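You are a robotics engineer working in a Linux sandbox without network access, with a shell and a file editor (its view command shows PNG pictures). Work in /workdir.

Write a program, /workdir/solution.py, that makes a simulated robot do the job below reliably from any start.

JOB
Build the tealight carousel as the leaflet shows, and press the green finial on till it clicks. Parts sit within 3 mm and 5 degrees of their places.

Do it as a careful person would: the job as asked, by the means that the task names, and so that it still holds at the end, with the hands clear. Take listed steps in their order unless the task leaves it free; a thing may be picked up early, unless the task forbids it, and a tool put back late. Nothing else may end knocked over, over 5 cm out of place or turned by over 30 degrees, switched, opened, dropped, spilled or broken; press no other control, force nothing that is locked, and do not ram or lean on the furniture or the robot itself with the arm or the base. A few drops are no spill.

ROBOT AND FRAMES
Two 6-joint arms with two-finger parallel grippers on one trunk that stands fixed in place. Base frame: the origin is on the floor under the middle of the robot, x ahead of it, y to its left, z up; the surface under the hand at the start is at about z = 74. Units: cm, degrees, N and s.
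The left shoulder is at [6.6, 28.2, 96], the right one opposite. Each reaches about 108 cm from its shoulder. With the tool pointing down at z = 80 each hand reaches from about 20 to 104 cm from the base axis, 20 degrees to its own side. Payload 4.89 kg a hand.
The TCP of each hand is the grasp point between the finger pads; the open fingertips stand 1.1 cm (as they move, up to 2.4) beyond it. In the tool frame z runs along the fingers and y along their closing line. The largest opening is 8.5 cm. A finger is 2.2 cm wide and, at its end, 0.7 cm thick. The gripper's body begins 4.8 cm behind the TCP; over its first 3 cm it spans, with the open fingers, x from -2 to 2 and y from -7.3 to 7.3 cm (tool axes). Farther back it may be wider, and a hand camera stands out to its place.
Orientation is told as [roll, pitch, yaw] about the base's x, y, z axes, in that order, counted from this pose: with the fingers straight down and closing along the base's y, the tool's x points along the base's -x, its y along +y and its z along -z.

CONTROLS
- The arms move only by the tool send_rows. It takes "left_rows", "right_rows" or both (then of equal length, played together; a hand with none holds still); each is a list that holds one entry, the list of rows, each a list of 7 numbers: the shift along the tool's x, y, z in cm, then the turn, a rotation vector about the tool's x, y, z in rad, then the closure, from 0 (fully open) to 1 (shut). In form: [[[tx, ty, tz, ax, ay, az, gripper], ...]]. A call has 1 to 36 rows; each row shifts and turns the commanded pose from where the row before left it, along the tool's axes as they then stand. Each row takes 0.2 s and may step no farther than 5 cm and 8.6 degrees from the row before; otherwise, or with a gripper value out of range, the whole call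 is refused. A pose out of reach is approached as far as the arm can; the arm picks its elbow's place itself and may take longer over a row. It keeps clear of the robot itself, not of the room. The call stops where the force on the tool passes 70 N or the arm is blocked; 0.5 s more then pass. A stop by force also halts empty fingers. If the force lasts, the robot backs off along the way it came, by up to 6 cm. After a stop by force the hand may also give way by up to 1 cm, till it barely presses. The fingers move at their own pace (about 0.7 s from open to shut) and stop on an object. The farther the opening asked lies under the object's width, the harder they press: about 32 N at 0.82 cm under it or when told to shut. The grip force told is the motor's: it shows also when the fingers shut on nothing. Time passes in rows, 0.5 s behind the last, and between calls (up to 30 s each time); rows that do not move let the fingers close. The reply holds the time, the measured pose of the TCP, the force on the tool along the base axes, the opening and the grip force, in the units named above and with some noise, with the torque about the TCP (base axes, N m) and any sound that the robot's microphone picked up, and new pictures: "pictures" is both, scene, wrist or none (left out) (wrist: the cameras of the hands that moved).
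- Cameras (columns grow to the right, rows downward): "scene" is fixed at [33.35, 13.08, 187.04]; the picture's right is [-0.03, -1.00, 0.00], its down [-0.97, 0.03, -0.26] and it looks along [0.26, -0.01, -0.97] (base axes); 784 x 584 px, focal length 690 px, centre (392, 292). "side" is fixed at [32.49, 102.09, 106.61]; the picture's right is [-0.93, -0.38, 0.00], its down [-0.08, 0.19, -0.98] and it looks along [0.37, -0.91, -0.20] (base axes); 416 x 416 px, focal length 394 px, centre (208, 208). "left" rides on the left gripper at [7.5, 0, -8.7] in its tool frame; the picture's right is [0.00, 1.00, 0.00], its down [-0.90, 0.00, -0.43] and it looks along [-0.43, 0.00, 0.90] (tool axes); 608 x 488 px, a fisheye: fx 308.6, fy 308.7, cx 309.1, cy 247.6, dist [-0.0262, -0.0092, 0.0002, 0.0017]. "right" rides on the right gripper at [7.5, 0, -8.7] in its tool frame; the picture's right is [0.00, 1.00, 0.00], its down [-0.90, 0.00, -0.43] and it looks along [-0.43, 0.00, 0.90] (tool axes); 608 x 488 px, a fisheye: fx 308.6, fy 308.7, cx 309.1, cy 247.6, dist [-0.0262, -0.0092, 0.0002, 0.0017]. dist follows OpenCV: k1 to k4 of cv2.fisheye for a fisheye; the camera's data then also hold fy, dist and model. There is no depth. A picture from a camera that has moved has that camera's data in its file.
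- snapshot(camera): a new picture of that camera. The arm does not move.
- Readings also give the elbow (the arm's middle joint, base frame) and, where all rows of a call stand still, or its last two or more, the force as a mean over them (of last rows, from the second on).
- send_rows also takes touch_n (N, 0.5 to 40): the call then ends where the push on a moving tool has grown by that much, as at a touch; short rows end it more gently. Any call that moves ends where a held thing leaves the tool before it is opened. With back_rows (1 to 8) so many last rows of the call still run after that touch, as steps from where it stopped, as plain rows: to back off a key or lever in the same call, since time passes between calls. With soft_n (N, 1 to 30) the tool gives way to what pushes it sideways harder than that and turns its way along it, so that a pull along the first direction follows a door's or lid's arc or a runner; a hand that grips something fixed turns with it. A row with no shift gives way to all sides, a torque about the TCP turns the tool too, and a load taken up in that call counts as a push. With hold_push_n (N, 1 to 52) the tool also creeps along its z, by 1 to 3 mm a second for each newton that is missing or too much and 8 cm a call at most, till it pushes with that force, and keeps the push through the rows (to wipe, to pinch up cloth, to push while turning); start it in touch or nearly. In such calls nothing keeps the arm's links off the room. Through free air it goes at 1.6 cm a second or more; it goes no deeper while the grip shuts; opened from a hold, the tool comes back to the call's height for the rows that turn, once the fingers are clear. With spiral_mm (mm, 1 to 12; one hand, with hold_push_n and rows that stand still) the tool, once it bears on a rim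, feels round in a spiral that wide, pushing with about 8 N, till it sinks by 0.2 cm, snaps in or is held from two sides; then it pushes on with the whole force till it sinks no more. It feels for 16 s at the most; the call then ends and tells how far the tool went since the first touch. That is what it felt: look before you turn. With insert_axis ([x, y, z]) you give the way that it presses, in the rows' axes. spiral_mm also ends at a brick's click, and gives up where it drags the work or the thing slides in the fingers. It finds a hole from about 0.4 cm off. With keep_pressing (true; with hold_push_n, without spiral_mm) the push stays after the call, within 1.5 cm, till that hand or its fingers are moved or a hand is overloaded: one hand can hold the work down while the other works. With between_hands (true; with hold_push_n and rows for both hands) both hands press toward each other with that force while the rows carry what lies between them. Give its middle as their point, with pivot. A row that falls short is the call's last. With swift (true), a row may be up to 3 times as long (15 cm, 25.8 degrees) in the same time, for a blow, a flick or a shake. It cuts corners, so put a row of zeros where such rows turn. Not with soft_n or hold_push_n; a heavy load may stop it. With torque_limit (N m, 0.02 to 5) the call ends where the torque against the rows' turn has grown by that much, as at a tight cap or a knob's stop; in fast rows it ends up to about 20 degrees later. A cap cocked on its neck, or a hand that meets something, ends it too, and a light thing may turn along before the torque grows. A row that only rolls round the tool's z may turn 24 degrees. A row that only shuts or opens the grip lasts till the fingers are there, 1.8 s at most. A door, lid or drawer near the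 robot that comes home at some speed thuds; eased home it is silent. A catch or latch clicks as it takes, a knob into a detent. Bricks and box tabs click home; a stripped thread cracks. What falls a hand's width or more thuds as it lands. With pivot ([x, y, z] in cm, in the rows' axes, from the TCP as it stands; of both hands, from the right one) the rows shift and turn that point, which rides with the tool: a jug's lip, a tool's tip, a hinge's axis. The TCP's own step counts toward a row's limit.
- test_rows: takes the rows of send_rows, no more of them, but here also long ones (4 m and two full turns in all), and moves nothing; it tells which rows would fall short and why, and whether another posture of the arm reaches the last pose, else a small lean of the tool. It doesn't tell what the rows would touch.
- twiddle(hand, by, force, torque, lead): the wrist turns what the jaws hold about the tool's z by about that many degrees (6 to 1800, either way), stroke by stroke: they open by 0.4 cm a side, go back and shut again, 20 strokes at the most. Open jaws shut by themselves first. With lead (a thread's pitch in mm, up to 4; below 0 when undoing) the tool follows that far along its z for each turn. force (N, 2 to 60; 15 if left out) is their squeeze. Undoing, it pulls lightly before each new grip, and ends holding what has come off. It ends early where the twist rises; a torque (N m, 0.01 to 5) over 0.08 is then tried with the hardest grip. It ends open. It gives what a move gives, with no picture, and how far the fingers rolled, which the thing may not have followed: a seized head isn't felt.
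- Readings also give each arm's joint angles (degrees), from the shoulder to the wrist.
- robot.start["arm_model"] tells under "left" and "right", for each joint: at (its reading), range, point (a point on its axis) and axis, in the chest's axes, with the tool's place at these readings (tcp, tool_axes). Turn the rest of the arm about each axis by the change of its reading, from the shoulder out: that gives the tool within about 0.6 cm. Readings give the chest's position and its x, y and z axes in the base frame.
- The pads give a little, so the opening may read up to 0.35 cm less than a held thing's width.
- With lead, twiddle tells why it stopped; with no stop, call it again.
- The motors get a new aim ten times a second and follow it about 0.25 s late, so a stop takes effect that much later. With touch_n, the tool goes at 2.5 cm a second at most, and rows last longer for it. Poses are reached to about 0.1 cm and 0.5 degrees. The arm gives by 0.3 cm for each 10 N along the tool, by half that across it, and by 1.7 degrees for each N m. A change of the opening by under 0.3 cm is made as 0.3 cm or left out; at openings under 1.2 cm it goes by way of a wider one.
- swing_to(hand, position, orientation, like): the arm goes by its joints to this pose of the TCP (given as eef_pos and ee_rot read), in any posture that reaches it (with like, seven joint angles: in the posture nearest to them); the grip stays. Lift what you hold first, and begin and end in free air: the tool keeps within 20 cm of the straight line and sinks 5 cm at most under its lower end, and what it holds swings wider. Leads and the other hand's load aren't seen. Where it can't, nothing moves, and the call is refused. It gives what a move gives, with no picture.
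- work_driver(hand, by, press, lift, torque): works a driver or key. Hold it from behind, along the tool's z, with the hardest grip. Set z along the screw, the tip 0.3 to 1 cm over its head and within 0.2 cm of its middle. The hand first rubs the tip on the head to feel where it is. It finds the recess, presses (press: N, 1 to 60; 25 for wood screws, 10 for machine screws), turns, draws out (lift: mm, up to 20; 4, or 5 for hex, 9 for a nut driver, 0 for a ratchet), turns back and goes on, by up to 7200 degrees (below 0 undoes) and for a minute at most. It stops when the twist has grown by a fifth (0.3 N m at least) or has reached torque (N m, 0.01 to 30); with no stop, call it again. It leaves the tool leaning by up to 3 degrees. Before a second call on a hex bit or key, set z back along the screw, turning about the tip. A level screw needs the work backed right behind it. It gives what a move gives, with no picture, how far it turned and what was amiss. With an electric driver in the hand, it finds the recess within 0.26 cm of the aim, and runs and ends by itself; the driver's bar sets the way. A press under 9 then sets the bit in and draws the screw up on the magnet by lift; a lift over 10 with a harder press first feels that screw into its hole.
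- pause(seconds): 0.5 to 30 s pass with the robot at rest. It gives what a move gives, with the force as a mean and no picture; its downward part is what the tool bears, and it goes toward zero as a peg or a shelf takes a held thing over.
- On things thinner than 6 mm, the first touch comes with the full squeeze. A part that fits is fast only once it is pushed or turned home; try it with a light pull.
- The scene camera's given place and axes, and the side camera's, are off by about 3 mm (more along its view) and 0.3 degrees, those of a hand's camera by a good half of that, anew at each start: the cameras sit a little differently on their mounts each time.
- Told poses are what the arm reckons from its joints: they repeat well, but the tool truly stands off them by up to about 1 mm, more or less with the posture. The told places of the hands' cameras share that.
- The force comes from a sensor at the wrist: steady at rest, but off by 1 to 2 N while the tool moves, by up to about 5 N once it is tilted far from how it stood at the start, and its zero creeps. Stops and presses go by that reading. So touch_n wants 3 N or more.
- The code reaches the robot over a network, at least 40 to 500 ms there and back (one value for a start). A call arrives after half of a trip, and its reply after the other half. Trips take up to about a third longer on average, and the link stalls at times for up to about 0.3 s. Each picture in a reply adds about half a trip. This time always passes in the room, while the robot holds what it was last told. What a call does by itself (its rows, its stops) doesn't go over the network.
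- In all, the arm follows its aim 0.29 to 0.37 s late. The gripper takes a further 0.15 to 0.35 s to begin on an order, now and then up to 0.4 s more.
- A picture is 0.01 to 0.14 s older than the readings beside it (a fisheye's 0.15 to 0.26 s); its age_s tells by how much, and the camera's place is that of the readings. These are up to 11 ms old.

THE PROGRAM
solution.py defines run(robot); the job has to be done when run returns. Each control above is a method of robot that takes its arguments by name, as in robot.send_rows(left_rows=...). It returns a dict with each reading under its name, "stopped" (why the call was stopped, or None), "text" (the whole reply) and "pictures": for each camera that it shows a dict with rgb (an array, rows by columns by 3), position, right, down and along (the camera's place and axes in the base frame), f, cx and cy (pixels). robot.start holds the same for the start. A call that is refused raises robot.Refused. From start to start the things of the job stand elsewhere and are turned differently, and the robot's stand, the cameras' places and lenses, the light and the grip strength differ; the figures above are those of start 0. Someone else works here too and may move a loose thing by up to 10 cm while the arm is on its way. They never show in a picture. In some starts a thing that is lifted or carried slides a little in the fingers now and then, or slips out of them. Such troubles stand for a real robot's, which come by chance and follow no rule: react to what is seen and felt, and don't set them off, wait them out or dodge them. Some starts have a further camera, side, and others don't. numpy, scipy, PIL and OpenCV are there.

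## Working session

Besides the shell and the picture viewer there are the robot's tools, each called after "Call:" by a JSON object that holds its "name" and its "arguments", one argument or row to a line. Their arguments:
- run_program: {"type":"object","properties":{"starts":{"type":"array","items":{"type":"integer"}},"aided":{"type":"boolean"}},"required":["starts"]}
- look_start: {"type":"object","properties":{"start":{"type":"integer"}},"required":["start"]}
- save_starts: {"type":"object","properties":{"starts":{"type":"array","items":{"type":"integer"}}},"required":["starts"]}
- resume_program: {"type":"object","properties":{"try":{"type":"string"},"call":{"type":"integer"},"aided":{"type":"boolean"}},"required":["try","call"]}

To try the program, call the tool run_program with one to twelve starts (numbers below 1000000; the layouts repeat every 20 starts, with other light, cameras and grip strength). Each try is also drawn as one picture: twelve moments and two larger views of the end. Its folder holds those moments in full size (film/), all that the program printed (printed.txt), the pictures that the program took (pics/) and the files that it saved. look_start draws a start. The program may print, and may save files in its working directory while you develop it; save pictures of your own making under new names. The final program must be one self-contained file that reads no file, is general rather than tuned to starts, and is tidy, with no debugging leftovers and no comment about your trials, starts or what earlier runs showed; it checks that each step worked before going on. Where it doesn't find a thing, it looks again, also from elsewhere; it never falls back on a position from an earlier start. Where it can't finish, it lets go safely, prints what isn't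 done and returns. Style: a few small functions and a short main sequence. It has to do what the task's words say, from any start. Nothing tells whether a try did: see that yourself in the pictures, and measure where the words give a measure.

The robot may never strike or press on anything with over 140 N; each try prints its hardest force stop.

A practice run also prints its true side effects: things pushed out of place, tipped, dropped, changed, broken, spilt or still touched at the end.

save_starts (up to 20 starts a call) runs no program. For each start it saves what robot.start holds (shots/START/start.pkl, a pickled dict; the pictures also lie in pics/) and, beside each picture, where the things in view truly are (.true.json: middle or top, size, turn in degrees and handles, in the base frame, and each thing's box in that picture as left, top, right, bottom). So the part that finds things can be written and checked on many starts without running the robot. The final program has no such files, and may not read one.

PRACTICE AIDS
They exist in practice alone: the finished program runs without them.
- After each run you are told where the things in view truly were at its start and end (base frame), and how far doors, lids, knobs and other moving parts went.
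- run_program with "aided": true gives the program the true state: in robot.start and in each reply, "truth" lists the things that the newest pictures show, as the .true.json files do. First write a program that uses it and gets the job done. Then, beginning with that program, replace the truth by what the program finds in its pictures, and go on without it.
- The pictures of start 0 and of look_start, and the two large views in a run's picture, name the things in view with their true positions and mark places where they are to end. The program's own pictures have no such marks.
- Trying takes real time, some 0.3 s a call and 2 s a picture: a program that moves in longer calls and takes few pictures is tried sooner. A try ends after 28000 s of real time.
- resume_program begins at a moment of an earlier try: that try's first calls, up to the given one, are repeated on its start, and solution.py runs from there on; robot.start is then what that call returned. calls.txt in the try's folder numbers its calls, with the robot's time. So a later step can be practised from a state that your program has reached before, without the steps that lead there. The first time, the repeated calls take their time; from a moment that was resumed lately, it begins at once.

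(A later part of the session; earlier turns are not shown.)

```bash
cd /workdir && for d in runs/02[4-8]_start*; do n=$(grep -c " press " $d/log.txt); f=$(grep " press " $d/log.txt | head -1 | sed 's/.*\] *//' | cut -c1-50); l=$(grep " press " $d/log.txt | tail -1 | sed 's/.*F \[//'); echo "$d $n | $f | $l"; done
```

```text
runs/024_start205 4 | -0.04 -0.02 0.02 | -0.0 -0.1 -0.1 False | 0.5, 0.1, 12.4] heard: snap  -0.02 -0.07 0.18 | 0.2 -0.1 -0.1 True
runs/024_start259 6 | 0.01 0.03 -0.01 | -0.3 0.1 -0.1 False | 0.3, -0.4, 20.6] heard: snap  -0.03 0.13 0.15 | -0.8 0.0 -0.1 True
runs/024_start265 6 | 0.07 -0.04 0.07 | 0.1 0.0 0.2 False | 0.0, 0.7, 19.3] heard: snap  0.00 -0.09 0.23 | 0.6 0.0 0.2 True
runs/024_start33 3 | -0.02 0.08 0.07 | -0.2 -0.2 -0.1 False | -0.1, -0.8, 10.9] heard: snap  -0.05 0.16 0.18 | -0.3 -0.3 -0.1 True
runs/024_start36 5 | -0.04 0.03 0.04 | -0.4 -0.2 -0.1 False | 0.4, -0.5, 15.0] heard: snap  -0.05 0.11 0.16 | -0.4 0.2 -0.1 True
runs/024_start37 7 | 0.05 -0.05 0.05 | -0.1 0.1 0.2 False | 0.7, -0.2, 21.6] heard: snap  0.11 -0.12 0.23 | 0.4 0.7 -0.2 True
runs/024_start38 6 | -0.02 -0.02 0.03 | -0.3 -0.2 0.1 False | 0.5, 0.0, 19.4] heard: snap  -0.06 0.03 0.19 | -0.5 0.0 -0.4 True
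runs/024_start39 3 | -0.02 -0.08 0.12 | 0.2 0.1 0.1 False | -0.1, -0.6, 10.1] heard: snap  -0.07 -0.00 0.26 | 0.2 -0.1 0.1 True
runs/024_start40 5 | -0.08 0.10 0.13 | -0.2 -0.1 -0.1 False | 0.3, 0.0, 16.2] heard: snap  -0.10 0.06 0.28 | -0.4 -0.3 -0.1 True
runs/024_start41 5 | 0.06 -0.04 -0.02 | -0.2 -0.3 0.3 False | -0.5, 0.8, 13.6] heard: snap  0.06 -0.04 0.13 | -0.1 -0.5 0.3 True
runs/024_start42 5 | 0.00 -0.02 0.06 | 0.0 -0.1 0.1 False | 0.2, 0.2, 18.0] heard: snap  -0.02 -0.13 0.20 | 0.1 -0.1 0.1 True
runs/024_start43 5 | -0.03 0.06 0.22 | 0.2 0.1 0.2 False | -0.2, -0.4, 15.9] heard: snap  -0.01 0.07 0.36 | 0.0 -0.1 0.2 True
runs/025_start213 4 | -0.08 0.07 0.03 | 0.1 -0.1 -0.3 False | -0.2, -0.2, 12.3] heard: snap  -0.02 0.08 0.19 | -0.1 -0.1 -0.3 True
runs/025_start226 3 | -0.08 0.06 -0.00 | -0.1 0.4 -0.1 False | 0.5, 1.1, 10.9] heard: snap  -0.10 0.07 0.14 | 0.1 -0.0 -0.0 True
runs/025_start240 6 | -0.02 -0.08 0.02 | 0.2 -0.0 -0.2 False | 0.0, -0.6, 18.4] heard: snap  0.01 -0.07 0.22 | 0.6 0.2 -0.2 True
runs/025_start261 6 | -0.02 -0.01 0.01 | -0.0 0.1 -0.1 False | 0.0, 1.2, 16.8] heard: snap  -0.12 -0.03 0.17 | 0.1 -0.5 0.2 True
runs/025_start267 6 | -0.04 0.01 0.03 | -0.1 -0.1 -0.1 False | 0.5, 0.4, 19.2] heard: snap  -0.16 0.01 0.22 | -0.4 -0.5 -0.1 True
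runs/025_start274 4 | 0.09 -0.03 -0.02 | -0.2 -0.1 0.2 False | -0.3, -0.7, 11.1] heard: snap  0.07 0.06 0.11 | -0.4 -0.2 0.2 True
runs/025_start275 0 |  | 
runs/025_start278 6 | -0.02 0.11 -0.01 | -0.4 0.1 0.1 False | -0.4, -0.1, 19.7] heard: snap  -0.05 0.11 0.15 | -0.7 -0.2 0.1 True
runs/025_start283 6 | -0.04 0.02 -0.02 | -0.1 -0.4 0.4 False | 0.9, 0.2, 19.6] heard: snap  -0.05 0.05 0.14 | -0.4 -0.6 0.4 True
runs/025_start297 3 | -0.02 0.03 0.05 | 0.0 0.0 -0.0 False | 1.5, -0.5, 8.2] heard: snap  -0.04 0.02 0.20 | -0.0 -0.2 -0.0 True
runs/026_start240 6 | -0.02 -0.08 0.01 | 0.1 0.0 0.0 False | -0.4, -0.9, 18.9] heard: snap  0.05 -0.09 0.19 | 0.5 0.2 -0.0 True
runs/026_start241 7 | -0.05 0.02 0.10 | 0.1 -0.4 -0.4 False | -0.5, 0.3, 21.0] heard: snap  -0.07 0.05 0.27 | 0.2 -0.8 -0.4 True
runs/026_start275 6 | 0.02 0.04 -0.03 | -0.2 0.1 0.2 False | -0.4, -0.8, 20.5] heard: snap  -0.02 0.11 0.14 | -0.6 0.0 -0.1 True
runs/026_start297 4 | -0.06 -0.02 0.02 | -0.1 0.3 0.3 False | 1.1, -0.4, 10.3] heard: snap  -0.16 0.00 0.19 | -0.1 0.1 0.3 True
runs/027_start44 6 | -0.04 0.05 0.02 | -0.2 -0.2 0.2 False | -0.3, 0.6, 21.2] heard: snap  -0.07 0.18 0.20 | -0.6 -0.3 0.2 True
runs/027_start45 4 | -0.02 -0.03 0.04 | 0.1 0.2 -0.2 False | 1.0, 0.3, 12.4] heard: snap  0.05 -0.07 0.18 | 0.1 -0.0 -0.2 True
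runs/027_start46 5 | -0.00 0.05 0.05 | 0.2 0.1 0.2 False | -0.2, -0.5, 16.2] heard: snap  -0.05 0.06 0.22 | -0.1 -0.0 0.2 True
runs/027_start47 6 | 0.05 -0.03 -0.03 | -0.1 -0.0 0.2 False | 0.2, -0.6, 19.3] heard: snap  0.01 -0.05 0.14 | 0.3 0.1 0.2 True
runs/027_start48 3 | -0.04 -0.03 0.06 | 0.2 0.1 -0.2 False | -0.6, -0.5, 8.9] heard: snap  -0.08 -0.06 0.20 | 0.3 -0.0 -0.2 True
runs/027_start49 5 | -0.09 -0.00 0.06 | 0.2 0.2 0.2 False | -0.9, 0.6, 14.4] heard: snap  -0.10 0.06 0.23 | 0.0 0.0 0.2 True
runs/027_start50 3 | -0.06 -0.00 0.07 | -0.4 -0.0 0.2 False | -0.9, -0.4, 10.4] heard: snap  -0.10 0.05 0.21 | -0.4 -0.2 0.2 True
runs/027_start51 4 | -0.07 0.09 0.15 | 0.1 -0.0 -0.0 False | -0.9, 0.7, 15.1] heard: snap  -0.09 0.08 0.28 | -0.1 -0.2 -0.0 True
runs/027_start52 4 | -0.01 0.01 0.06 | 0.1 0.1 -0.2 False | 0.1, 0.2, 12.5] heard: snap  -0.04 0.08 0.19 | -0.4 0.0 -0.2 True
runs/027_start53 5 | -0.01 -0.00 -0.02 | -0.3 0.1 0.2 False | -0.4, -0.1, 16.2] heard: snap  0.05 0.06 0.14 | -0.6 -0.0 0.1 True
runs/027_start54 4 | 0.00 0.01 0.06 | -0.1 0.1 -0.1 False | 0.2, -0.4, 12.7] heard: snap  -0.00 -0.00 0.22 | -0.3 0.0 -0.1 True
runs/027_start55 4 | 0.04 0.03 -0.00 | 0.0 -0.2 0.3 False | -0.4, 1.2, 12.1] heard: snap  -0.03 0.12 0.15 | -0.3 -0.3 0.3 True
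runs/028_start56 6 | -0.02 0.06 0.06 | 0.1 -0.2 0.2 False | -0.4, 0.1, 19.1] heard: snap  -0.05 0.06 0.20 | -0.2 -0.5 0.2 True
runs/028_start57 3 | -0.07 0.06 -0.02 | 0.0 0.0 0.1 False | -0.8, -0.1, 11.7] heard: snap  -0.09 0.01 0.15 | 0.0 -0.2 0.1 True
runs/028_start58 5 | -0.01 0.02 0.03 | -0.2 -0.1 -0.0 False | -0.9, 1.1, 13.8] heard: snap  -0.04 0.08 0.18 | -0.4 -0.3 -0.0 True
runs/028_start59 3 | 0.01 0.01 0.06 | -0.1 0.1 -0.1 False | 0.8, -0.4, 8.7] heard: snap  0.01 -0.02 0.18 | -0.2 0.1 -0.1 True
runs/028_start60 6 | 0.01 0.01 0.02 | 0.2 0.1 -0.1 False | -0.1, 0.0, 19.9] heard: snap  -0.02 -0.05 0.17 | 0.5 -0.2 -0.1 True
runs/028_start61 23 | 0.03 0.01 -0.07 | -0.1 -0.4 0.4 False | -0.9, 0.9, 17.9] heard: snap  0.09 -0.01 0.14 | -0.6 0.3 0.3 True
runs/028_start62 6 | 0.03 -0.04 0.06 | 0.0 -0.1 0.2 False | 0.4, 0.4, 20.1] heard: snap  0.06 -0.08 0.22 | 0.4 0.1 0.2 True
runs/028_start63 3 | -0.05 0.06 0.15 | -0.1 -0.3 -0.3 False | 0.5, 0.7, 10.1] heard: snap  -0.10 0.13 0.29 | -0.2 -0.3 -0.3 True
runs/028_start64 6 | 0.06 -0.00 0.05 | 0.1 0.1 -0.0 False | -0.5, 0.8, 20.8] heard: snap  -0.06 0.01 0.21 | -0.2 -0.2 -0.0 True
runs/028_start65 6 | 0.01 -0.01 0.12 | 0.0 0.0 -0.2 False | -0.3, -0.7, 19.3] heard: snap  0.08 -0.12 0.28 | 0.4 0.2 -0.2 True
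runs/028_start66 3 | -0.00 0.02 0.07 | 0.0 0.0 -0.3 False | -0.9, 0.9, 10.8] heard: snap  0.01 0.02 0.20 | -0.1 -0.1 -0.3 True
runs/028_start67 5 | 0.01 0.05 -0.07 | -0.2 -0.0 0.0 False | -0.5, 1.3, 17.2] heard: snap  -0.10 0.08 0.11 | -0.5 -0.2 -0.0 True
```

```bash
cd /workdir/dev && cat p4_vision.py p5_find.py
```

```text
from p3_parts import *


# ---------------------------------------------------------------- pictures

HUES = {"wood": (24, 46, 0.2), "brown": (-12, 46, 0.17), "red": (-20, 12, 0.16), "green": (64, 170, 0.14),
        "brass": (34, 62, 0.25), "teal": (160, 198, 0.4)}
Fit = namedtuple("Fit", "score pose")


def best(fits):
    return max(fits, key=lambda fit: fit.score)


class View:
    """A picture, its camera's pose, and the shapes of the robot that may screen off a part of it."""

    def __init__(self, picture, camera, screens, hand=None):
        self.lens, self.camera, self.screens, self.hand = picture, camera, screens, hand
        self.centre = np.array([picture["cx"], picture["cy"]])
        self.image = cv2.GaussianBlur(picture["rgb"].astype(np.float32), (0, 0), 0.6)
        self.washed_out = cv2.erode(np.uint8(self.image.min(2) > 245), np.ones((7, 7), np.uint8)) > 0

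    @property
    def eye(self):
        return self.camera[:3, 3]

    def spread(self, off_axis):
        """How far from the picture's centre, in focal lengths, a ray at this angle lands."""
        if "dist" not in self.lens:
            return np.tan(np.minimum(off_axis, 1.4))
        return off_axis * np.polyval([*self.lens["dist"][::-1], 1], off_axis ** 2)

    def project(self, points):
        local = apply(inv(self.camera), points)
        spread = self.spread(np.arctan2(norm(local[..., :2]), local[..., 2]))
        focal = (self.lens["f"], self.lens.get("fy", self.lens["f"]))
        return unit(local[..., :2]) * spread[..., None] * focal + self.centre

    def pixels(self, points):
        """The rows and the columns of the pixels nearest to the points."""
        return np.clip(self.project(points).round().astype(int)[:, ::-1], 0, np.array(self.image.shape[:2]) - 1).T

    def sample(self, grid):
        """The picture's colours at a grid of places between its pixels."""
        return cv2.remap(self.image, grid.astype(np.float32), None, cv2.INTER_LINEAR)

    def hit(self, pixel, point):
        """Where the ray through a pixel comes down to the height of a point."""
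        offset, angles = (pixel - self.centre) / self.lens["f"], np.linspace(0, 1.4, 200)
        off_axis = np.interp(norm(offset), self.spread(angles), angles)
        ray = self.camera[:3, :3] @ np.r_[unit(offset) * np.sin(off_axis), np.cos(off_axis)]
        return self.eye + ray * (point[2] - self.eye[2]) / ray[2]

    def scale(self, point):
        return self.lens["f"] / norm(point - self.eye)

    def contour(self, solid):
        """The pixels round a convex solid, whose straight edges a fisheye bends."""
        rays = apply(aligning(solid.mean(0) - self.eye, Z), solid - self.eye)
        flat = (rays[:, :2] / np.maximum(rays[:, 2:], 0.1)).astype(np.float32)
        rim = solid[cv2.convexHull(flat, returnPoints=False)[:, 0]]
        return self.project(np.linspace(rim, np.roll(rim, -1, 0), 8, endpoint=False, axis=1).reshape(-1, 3))

    def draw(self, figures, grow=0):
        """A mask of the posed shapes."""
        mask = np.zeros(self.image.shape[:2], np.uint8)
        for shape, T in figures:
            if angle(apply(T, shape.middle) - self.eye, self.camera[:3, 2]) < 100:
                for solid in shape.solids:
                    contour = np.clip(self.contour(apply(T, solid)), -3000, 3000)
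                    cv2.fillPoly(mask, [contour.round().astype(np.int32)], 1)
        return cv2.dilate(mask, np.ones((2 * grow + 1,) * 2, np.uint8)) > 0

    def stamp(self, shape, T, zoom, half):
        """A small mask of one posed shape, centred on its middle."""
        mask, centre = np.zeros((2 * half + 1,) * 2, np.uint8), self.project(apply(T, shape.middle))
        pixels = np.round(16 * ((self.project(apply(T, shape.corners)) - centre) * zoom + half)).astype(np.int32)
        for solid in np.split(pixels, np.cumsum([len(solid) for solid in shape.solids[:-1]], dtype=int)):
            cv2.fillConvexPoly(mask, cv2.convexHull(solid), 1, shift=4)
        return mask

    def colours(self):
        """Masks of the colours, taking the bluish grey table for white."""
        brightness, balanced = self.image.max(2), self.image / (0.85, 0.92, 1.0)
        plain = (balanced.min(2) > 0.7 * balanced.max(2)) & (brightness >= np.percentile(brightness, 60))
        white = np.median(self.image[plain], 0) if plain.any() else np.full(3, 180, np.float32)
        hue, saturation, value = cv2.split(cv2.cvtColor(self.image / white, cv2.COLOR_RGB2HSV))
        masks = {name: ((hue - low) % 360 < high - low) & (saturation > least) & (value > 0.14)
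                 for name, (low, high, least) in HUES.items()}
        red = self.image[..., 0]
        around = cv2.resize(cv2.medianBlur(red[::8, ::8].astype(np.uint8), 31), red.shape[::-1])
        around = np.maximum(around, 0.9 * white[0])
        pale = np.where(self.image > 240, np.inf, self.image / white).min(2) > 0.78 * value
        masks["white"] = (red - around > 0.45 * (255 - around)) & (pale | (self.image.min(2) > 228))
        gleams = (value > 1.1) & cv2.dilate(masks["brass"].astype(np.uint8), np.ones((7, 7), np.uint8)).astype(bool)
        masks["brass"] |= gleams & masks["white"]
        masks["grey"] = (value < 0.85) & (saturation < 0.25) & (saturation > 0.02) & (np.abs(hue - 230) < 50)
        return masks

    def screened(self):
        return self.draw(self.screens, 2)

    def evidence(self, kind, others):
        """1 where the picture has the kind's colour, -1 where it has not, and between where that tells little."""
        alike = [thing.figure for thing in others if thing.kind.colour == kind.colour or thing.kind is LEAFLET
                 or kind is SPINDLE and thing.kind.colour in ("wood", "white")]
        alike += [(RIMS, thing.pose) for thing in others if kind is SPINDLE and thing.kind is BASE]
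        coloured = self.colours[kind.colour] & ~self.draw(alike, 2)
        doubtful = self.screened | self.draw([thing.figure for thing in others], 2)
        return np.where(coloured, 1, np.where(doubtful, -0.4, -1)).astype(np.float32)

    def shown(self, shape, T, points, others):
        """The indices of those points of a posed shape that the picture shows."""
        pixels = self.project(apply(T, points))
        inside = np.all((pixels > 8) & (pixels < np.array(self.image.shape[1::-1]) - 8), 1)
        if "dist" in self.lens:
            inside &= norm(pixels - self.centre) < 295
        shown = np.flatnonzero(inside & ~shape.hides(points, apply(inv(T), self.eye)))
        screens = self.screens + [thing.figure for thing in others]
        if screens:
            sight = unit(apply(T, shape.middle) - self.eye)
            aside = norm(np.cross([apply(place, screen.middle) - self.eye for screen, place in screens], sight))
            for (screen, place), distance in zip(screens, aside):
                if distance < screen.radius + 1.5 * shape.radius:
                    back = inv(place)
                    shown = shown[~screen.hides(apply(back @ T, points[shown]), apply(back, self.eye), 0.08)]
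        return shown

    def outline(self, shape, T, others):
        """The points on the edges that show, in the shape's frame, with their pixels and normals in the picture."""
        points, _, first, second = shape.edges.transpose(1, 0, 2)
        sight = apply(inv(T), self.eye) - points
        one, two = dot(sight, first) > 0, dot(sight, second) > 0
        edges = shape.edges[(one != two) | one & two & (dot(first, second) < 0.8)]
        edges = edges[self.shown(shape, T, edges[:, 0], others)]
        edges = edges[~self.washed_out[tuple(self.pixels(apply(T, edges[:, 0])))]]
        pixels = self.project(apply(T, edges[:, 0]))
        along = unit(self.project(apply(T, edges[:, 0] + 0.02 * edges[:, 1])) - pixels)
        return edges[:, 0], pixels, along[:, ::-1] * (-1, 1)

    def tint(self, kind, T, others):
        """Whether evenly spread pixels of a thing have its colour; those too bright to tell are left out."""
        pitch, points = kind.marks.radius / 16, kind.marks.surface(kind.marks.radius / 16)
        pixels = self.pixels(apply(T, points[self.shown(kind.marks, T, points, others)]))
        spread = tuple(pixels[:, np.unique(pixels // (pitch * self.scale(T[:3, 3])), axis=1, return_index=True)[1]])
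        coloured = self.colours[kind.colour][spread] | self.washed_out[spread] & (kind is TEALIGHT)
        return coloured[coloured | (self.image[spread][:, 0] < 250)]

    def edge_offsets(self, pixels, normals, reach):
        """How far along each normal the likeliest edge lies, in pixels; NaN where there is none."""
        if not len(pixels):
            return np.zeros(0)
        steps, profile = np.arange(-reach - 1, reach + 1.01, 0.5), 0
        for aside in (-1.5, 0, 1.5):
            grid = (pixels + aside * normals[:, ::-1] * (1, -1))[:, None] + steps[:, None] * normals[:, None]
            profile = profile + self.sample(grid) / 3
        slope, steps = norm(profile[:, 2:] - profile[:, :-2]), steps[2:-2]
        before, here, after = slope[:, :-2], slope[:, 1:-1], slope[:, 2:]
        merit = ((here >= before) & (here >= after) & (here > 6)) * np.sqrt(here) * np.exp(-1.4 * (steps / reach) ** 2)
        offsets = steps + 0.25 * (before - after) / np.minimum(before - 2 * here + after, -1e-6)
        return np.where(merit.max(1) > 0, offsets[np.arange(len(pixels)), merit.argmax(1)], np.nan)


def match(view, evidence, shape, poses, reach=None):
    """How well the shape fits the evidence in each pose. With a reach, each is slid level to its best place."""
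    middles = apply(np.array(poses), [shape.middle])[:, 0]
    centre, scale = view.project(middles.mean(0)), view.scale(middles.mean(0))
    zoom = min(1.0, 26 / (shape.radius * scale))
    half = int(1.3 * shape.radius * scale * zoom) + 4
    offsets = np.round((view.project(middles) - centre) * zoom).astype(int)
    slack = int(reach * scale * zoom) if reach else np.abs(offsets).max()
    frame = np.c_[zoom * np.eye(2), half + slack - zoom * centre]
    field = cv2.warpAffine(cv2.GaussianBlur(evidence, (0, 0), 0.4 / zoom), frame, (2 * (half + slack) + 1,) * 2)
    fits = []
    for T, middle, (column, row) in zip(poses, middles, offsets + slack):
        body = view.stamp(shape, T, zoom, half)
        ring = cv2.dilate(body, np.ones((5, 5), np.uint8)) - body
        template = np.float32(0.6 * body / max(body.sum(), 1) - 0.4 * ring / max(ring.sum(), 1))
        if reach:
            _, score, _, spot = cv2.minMaxLoc(cv2.matchTemplate(field, template, cv2.TM_CCORR))
            fits.append(Fit(score, pose(view.hit(centre + (np.array(spot) - slack) / zoom, middle) - middle) @ T))
        else:
            fits.append(Fit(float(np.sum(field[row:row + len(body), column:column + len(body)] * template)), T))
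    return fits


def refine(views, shape, T, frame, doubt, others=(), reaches=(6, 4, 3, 2, 2)):
    """Moves a shape till its edges lie on those of the pictures; the score is the share of them that do.

    doubt tells how far the pose may be off, along and about the axes of frame. In the score, the edges of
    each direction count about alike, however few they are.
    """
    def moved(step):
        return frame @ twist(step) @ inv(frame) @ T

    state, prior = np.zeros(6), np.diag(np.r_[doubt[:3], np.radians(doubt[3:])] ** -2.0)
    for reach in reaches:
        slopes, offsets, directions = [], [], []
        for view in views:
            points, pixels, normals = view.outline(shape, moved(state), others)
            offsets.append(view.edge_offsets(pixels, normals, reach))
            directions += list(4 * len(offsets) + np.round(np.arctan2(*normals.T) / np.pi * 4).astype(int) % 4)
            slopes.append(np.stack([dot(view.project(apply(moved(state + nudge), points)) - pixels, normals) / 1e-4
                                    for nudge in 1e-4 * np.eye(6)], 1))
        slopes, offsets, step = np.vstack(slopes), np.nan_to_num(np.concatenate(offsets), nan=99), np.zeros(6)
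        for _ in range(8):
            weights = (1 + ((offsets - slopes @ step) / max(0.7, reach / 3)) ** 2) ** -2 * 600 / max(len(offsets), 80)
            step = np.linalg.solve(slopes.T * weights @ slopes + prior, slopes.T * weights @ offsets - prior @ state)
        state = state + step
    shares = 1 / (np.bincount(directions + [0])[directions] + 15)
    return Fit(shares[np.abs(offsets - slopes @ step) < 0.9].sum() / max(shares.sum(), 0.8), moved(state))
from p4_vision import *


# ---------------------------------------------------------------- finding things

WORKTOP = Shape([box((26, 103), (-37, 64), (TABLE, TABLE + 1)), box((56, 103), (-52, -37), (TABLE, TABLE + 1))])
FLAT, FREE = (1, 1, 0.04, 0.5, 0.5, 15), (1, 1, 1, 15, 15, 15)


def resting_poses(kind, point, others):
    """The poses in which a thing may rest at a point: on the table, or on the base if that stands there."""
    bases = [other for other in others if other.kind is BASE and kind in STEPS]
    apart = min([norm((base.middle - point)[:2]) for base in bases], default=np.inf)
    floors = [TABLE] * int(apart > 8) + [TABLE + 1.8] * int(apart < 10)
    return [shift(*point[:2], floor) @ rest for floor in floors for rest in kind.rests]


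def tumbled_poses(kind, point):
    """Poses with the middle at point, in which a thing may lie or lean on another."""
    leans = [turn(Y, 90 - slope) for slope in range(-90, 91, 15)] if kind.turned else [
        turn(Y, pitch) @ turn(X, roll) for pitch in range(-30, 31, 15) for roll in range(0, 360, 30)]
    return [pose(point) @ turn(Z, yaw) @ lean @ pose(-kind.shape.middle) for lean in leans for yaw in range(0, 360, 12)]


def distinct(kind, fits, count):
    """The best so many fits that differ from each other in their turn or height."""
    def differ(A, B):
        return angle(A[:3, 2 * kind.turned:3].T, B[:3, 2 * kind.turned:3].T).max() > 25 or abs(A[2, 3] - B[2, 3]) > 0.5

    kept = []
    for fit in sorted(fits, key=lambda fit: -fit.score):
        if len(kept) < count and all(differ(fit.pose, other.pose) for other in kept):
            kept.append(fit)
    return kept


def buried(kind, T, others):
    """The share of a thing that would be in the table or in other things."""
    points = apply(T, kind.shape.surface(kind.shape.radius / 12))
    share = np.mean(points[:, 2] < TABLE - 0.6)
    if T[2, 2] > 0.98:  # An upright thing may stand in a hole, but no hole goes down to the table.
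        points = [T[:3, 3] + 0.4 * Z] if T[2, 3] < TABLE + 0.3 else []
    for other in others:
        if len(points) and norm(other.middle - points[0]) < other.kind.shape.radius + 2 * kind.shape.radius:
            share += other.contains(points).mean()
    return share


def judge(views, kind, T, frame, doubt, others, reaches=(6, 4, 3, 2, 2), colour=0.2):
    """Refines a pose; the score, up to 1, tells how well its edges and its colour agree with the pictures."""
    score, T = refine(views, kind.marks if kind is LEAFLET else kind.shape, T, frame, doubt, others, reaches)
    tints = np.concatenate([view.tint(kind, T, others) for view in views])
    colour *= kind is not TEALIGHT or T[2, 2] > 0.8  # Wax looks white only in the light from above.
    return Fit((1 - colour) * score + colour * tints.sum() / max(len(tints), 20) - 2 * buried(kind, T, others), T)


def triangulate(views, kind, fits):
    """One fit from those that two views have of a thing in the same turn."""
    rays = [unit(apply(fit.pose, kind.marks.middle) - view.eye) for view, fit in zip(views, fits)]
    lengths = np.linalg.lstsq(np.c_[rays[0], -rays[1]], views[1].eye - views[0].eye)[0]
    one, two = (view.eye + length * ray for view, length, ray in zip(views, lengths, rays))
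    T = pose((one + two) / 2 - apply(fits[0].pose, kind.marks.middle)) @ fits[0].pose
    return Fit((fits[0].score + fits[1].score) / 2 - 0.1 * norm(one - two), T)


def identify(views, kind, poses, reach, others):
    """The best of the poses, slid to its place and refined: on the table with one view, anywhere with two."""
    evidence = [view.evidence(kind, others) for view in views]
    matches = [match(view, field, kind.marks, poses, reach) for view, field in zip(views, evidence)]
    if len(views) == 1:
        guesses, doubt = distinct(kind, [Fit(score - buried(kind, T, others), T) for score, T in matches[0]], 3), FLAT
    else:
        guesses, doubt = distinct(kind, [triangulate(views, kind, pair) for pair in zip(*matches)], 10), FREE
    yaws = range(0, SYMMETRY.get(kind, 1), 8)
    guesses = [T @ turn(Z, yaw) for _, T in guesses for yaw in (yaws if T[2, 2] > 0.9 else [0])]
    reaches = (6, 4, 3, 2, 2) if "dist" in views[0].lens or kind.shape.radius > 12 else (3, 2, 1.5)
    fits = [judge(views, kind, T, pose(apply(T, kind.shape.middle)), doubt, others, reaches, 0.5) for T in guesses]
    areas = [match(views[0], evidence[0], kind.marks, [T])[0].score for _, T in fits]
    return best(Fit(0.7 * score + 0.3 * area - 0.08 * (T[2, 2] < -0.5), T) for (score, T), area in zip(fits, areas))


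def find_by_edges(views, kind, point, others):
    """The resting pose near a point that the edges bear out best, for a thing whose colour does not show."""
    span, fits = np.arange(-1.6, 1.7, 0.16), []
    slides = box(span, span, [0])
    for T in resting_poses(kind, point, others):
        strength = np.zeros(len(slides))
        for view in views:
            points, _, normals = view.outline(kind.shape, T, others)
            if len(points):
                pixels = view.project(apply(T, points) + slides[:, None])
                inner, outer = (view.sample(pixels + normals * way) for way in (1.5, -1.5))
                strength += np.minimum(norm(inner - outer), 20).mean(1)
        fits.append(Fit(strength.max(), pose(slides[strength.argmax()]) @ T))
    return best(judge(views, kind, T, pose(apply(T, kind.shape.middle)), FLAT, others, (3, 2, 2))
                for _, T in distinct(kind, fits, 4))


def find_grip(views, hand, others):
    """Where the held part is. It may have slid along the pads or turned between them, but likelier has not."""
    kind, expected, frame = hand.held.kind, hand.held.pose, hand.tool @ shift(z=fingertip(hand.width) - 1.07)

    def merit(fit):
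        return fit.score - 0.06 * norm(untwist(inv(frame) @ fit.pose @ inv(expected) @ frame) * (1, 1, 1, 3, 3, 3))

    steps = np.arange(-1.25, 1.3, 0.25)
    slides = [frame @ shift(x, 0, z) @ turn(Y, tilt) @ inv(frame) @ expected
              for x, z, tilt in box(steps, steps, range(-36, 37, 6))]
    guesses = sorted(match(views[-1], views[-1].evidence(kind, others), kind.shape, slides), key=merit, reverse=True)
    return max((judge(views, kind, T, frame, (0.2, 0.04, 0.2, 0.4, 3, 0.4), others, (8, 6, 4, 3, 2, 2))
                for T in [expected] + [guess.pose for guess in guesses[:18:3]]), key=merit)


def by_wick(views, T, others):
    """A tealight's pose with the wick on the right end. Where glare hides the wick, one that lies flat is upright."""
    facing, averted = sorted((T, T @ overturn(1.7)), key=lambda end: angle(views[-1].eye - end[:3, 3], end[:3, 2]))
    span, patches = np.arange(-0.24, 0.25, 0.04), []
    for view in views:
        if 15 < angle(view.eye - facing[:3, 3], facing[:3, 2]) < 70 and view.hand.glare < 0.1:
            pixels = tuple(view.pixels(apply(facing, box(span, span, [1.8, 2.1]))))
            patches.append([view.image[pixels], cv2.medianBlur(view.image.astype(np.uint8), 9)[pixels]])
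    by_wick.log = [round(float(np.abs(a / b.clip(1) - 1).max()), 2) for a, b in patches]  # DEBUG
    if not patches:
        return T
    (middle, wax), tip = np.concatenate(patches, 1), apply(averted, [2.3 * Z])
    flat = tip[0, 2] < TABLE - 0.3 or any(other.contains(tip)[0] for other in others)
    return facing if np.abs(middle / wax.clip(1) - 1).max() > 0.055 or flat and wax.min() > 240 else averted


def by_peg(views, T, others):
    """A vane's pose, rolled over if the views have the peg on its other side."""
    same, rolled = (judge(views, VANE, guess, guess, (0.05, 0.05, 0.05, 0.5, 0.5, 0.5), others, (3, 2)).score
                    for guess in (T, T @ overturn(1.2)))
    by_wick.log = np.round([same, rolled], 2)  # DEBUG
    return T @ overturn(1.2) if rolled > same + 0.08 else T


def right_way_up(views, kind, T, others):
    return by_wick(views, T, others) if kind is TEALIGHT else by_peg(views, T, others) if kind is VANE else T


def find_turn(view, hub, vanes, others):
    """By how much the hub has turned, as the vanes in it show in a view of them all."""
    solids = [apply(inv(hub.pose) @ vane.pose, solid) for vane in vanes for solid in VANE.shape.solids[::2]]
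    shape = Shape(solids, pitch=0.3)
    fits = [Fit(score - abs(yaw) / 2000, T) for yaw in range(-180, 180, 4) for score, T in
            [refine([view], shape, hub.pose @ turn(Z, yaw), hub.pose, (0.1, 0.1, 0.1, 0.5, 0.5, 3), others, (6, 4, 2))]]
    return heading(inv(hub.pose) @ best(fits).pose) if best(fits).score > 0.5 else 0.0


def find_wall(view):
    """How far ahead the wall stands, by the edges of its foot and of its sill."""
    places, merit = np.arange(95, 112, 0.25), 0
    for x, z in ((0, TABLE), (-5.7, 90.8), (-5.4, 92.8)):
        edge, contrasts = box([x], range(-40, 10, 2), [z]), []
        for place in places:
            seen = edge[view.shown(WALL, shift(place), edge, ())] + place * X
            before, behind = (view.image[tuple(view.pixels(seen + step * (X + Z)))].sum(1) for step in (-0.25, 0.25))
            contrasts.append(abs(np.median(before - behind)) if len(seen) > 5 else 0)
        merit = merit + np.sqrt(np.convolve(contrasts, np.hanning(7), "same"))
    return places[merit.argmax()]


def find_cloth(view):
    """Points over the teal cloth, as high as the things that lie on it."""
    spots = box(range(22, 90), range(-60, -20), [TABLE + 1.5])
    teal = cv2.erode((view.colours["teal"] & ~view.screened).astype(np.uint8), np.ones((7, 7), np.uint8))
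    spots = spots[np.pad(teal[1:-1, 1:-1], 1)[tuple(view.pixels(spots))] > 0]
    return np.vstack([spots + height * Z for height in (0, 1.5, 3, 4.5)])


def still_there(view, thing, others):
    """Whether the picture bears out where a thing is thought to be, or at least does not deny it."""
    marks = thing.kind.marks
    if match(view, view.evidence(thing.kind, others), marks, [thing.pose], 1.5)[0].score > 0.35:
        return True
    return view.screened[tuple(view.pixels(apply(thing.pose, marks.corners)))].mean() > 0.3


def likeliest_point(views, kind, others, around):
    """The point, near or below the given one, at which all the views show most of the kind's colour."""
    span, heights = np.arange(-8, 8.1, 0.3), np.arange(TABLE + 0.6, max(around[2], TABLE + 4) + 2, 0.3)
    points, votes = box(around[0] + span, around[1] + span, heights), 0
    for view in views:
        blurred = cv2.GaussianBlur(view.evidence(kind, others), (0, 0), 0.6 * view.scale(around))
        votes = votes + np.pad(blurred[1:-1, 1:-1], 1, constant_values=-1)[tuple(view.pixels(points))]
    return points[votes.argmax()]


def find_tumbled(views, kind, around, others):
    """The best fit, in any pose, of a thing that two views show near a point."""
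    point = likeliest_point(views, kind, others, around)
    fit = identify(views, kind, tumbled_poses(kind, point), kind.shape.radius, others)
    if fit.score >= 0.65:
        return fit
    return best([Fit(fit.score - 0.1, fit.pose), find_by_edges(views, kind, point, others)])


def mast_in_block(view, others):
    """A list with the mast, if it stands in one of the holes of its block."""
    holes = [thing.pose @ shift(x, 0, 0.6) for thing in others if thing.kind is BLOCK for x in (2.8, -2.8)]
    fits = [judge([view], MAST, T, T, (0.4, 0.4, 0.04, 0.5, 0.5, 1), others, (3, 2, 1.5), 0.5) for T in holes]
    return [Thing(MAST, best(fits).pose)] if fits and best(fits).score > 0.5 else []


def home_in(view, evidence, kind, seed, size, others):
    """The best fit of a resting thing to a patch of its colour, of this size, round the seed."""
    widest = size / 2 + kind.shape.radius * (1 if kind is LEAFLET else 0.4)
    for reach in [min(widest, 40)] + [finer for finer in (widest / 5, widest / 25) if finer > 1.5]:
        rough = best(match(view, evidence, kind.marks, resting_poses(kind, seed, others), reach))
        seed = apply(rough.pose, kind.marks.middle)
    return identify([view], kind, resting_poses(kind, seed, others), 1.5, others) if rough.score > 0.2 else rough


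def search(view, kind, count, others):
    """Up to count things of a kind on the worktop, leaving aside what the other things account for."""
    if kind is MAST and count and (standing := mast_in_block(view, others)):
        return standing
    found, known = [], list(others)
    untried = view.draw([(WORKTOP, np.eye(4))]) & ~view.draw([(KEEP_OFF, np.eye(4))]) & ~view.draw(view.screens, 12)
    evidence = view.evidence(kind, known)
    while sum(fit.score > 0.75 for fit in found) < count:
        _, labels, stats, centres = cv2.connectedComponentsWithStats(((evidence > 0) & untried).astype(np.uint8))
        if len(stats) < 2:
            break
        blob = 1 + stats[1:, cv2.CC_STAT_AREA].argmax()
        area, seed = stats[blob, cv2.CC_STAT_AREA], view.hit(centres[blob], Z * (TABLE + min(kind.shape.middle[2], 5)))
        if area / view.scale(seed) ** 2 < 0.12 * kind.shape.radius ** 1.5:
            break
        fit = home_in(view, evidence, kind, seed, stats[blob, 2:4].max() / view.scale(seed), known)
        fresh = fit.score > 0.45 and view.draw([(kind.shape, fit.pose)])[labels > 0].sum() > 0.1 * area
        if fresh:
            found.append(fit)
            known.append(Thing(kind, fit.pose))
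            evidence = view.evidence(kind, known)
        untried &= ~view.draw([(kind.shape, fit.pose)], 2) if fresh else labels != blob
    return [Thing(kind, fit.pose) for fit in sorted(found, key=lambda fit: -fit.score)[:count]]
```

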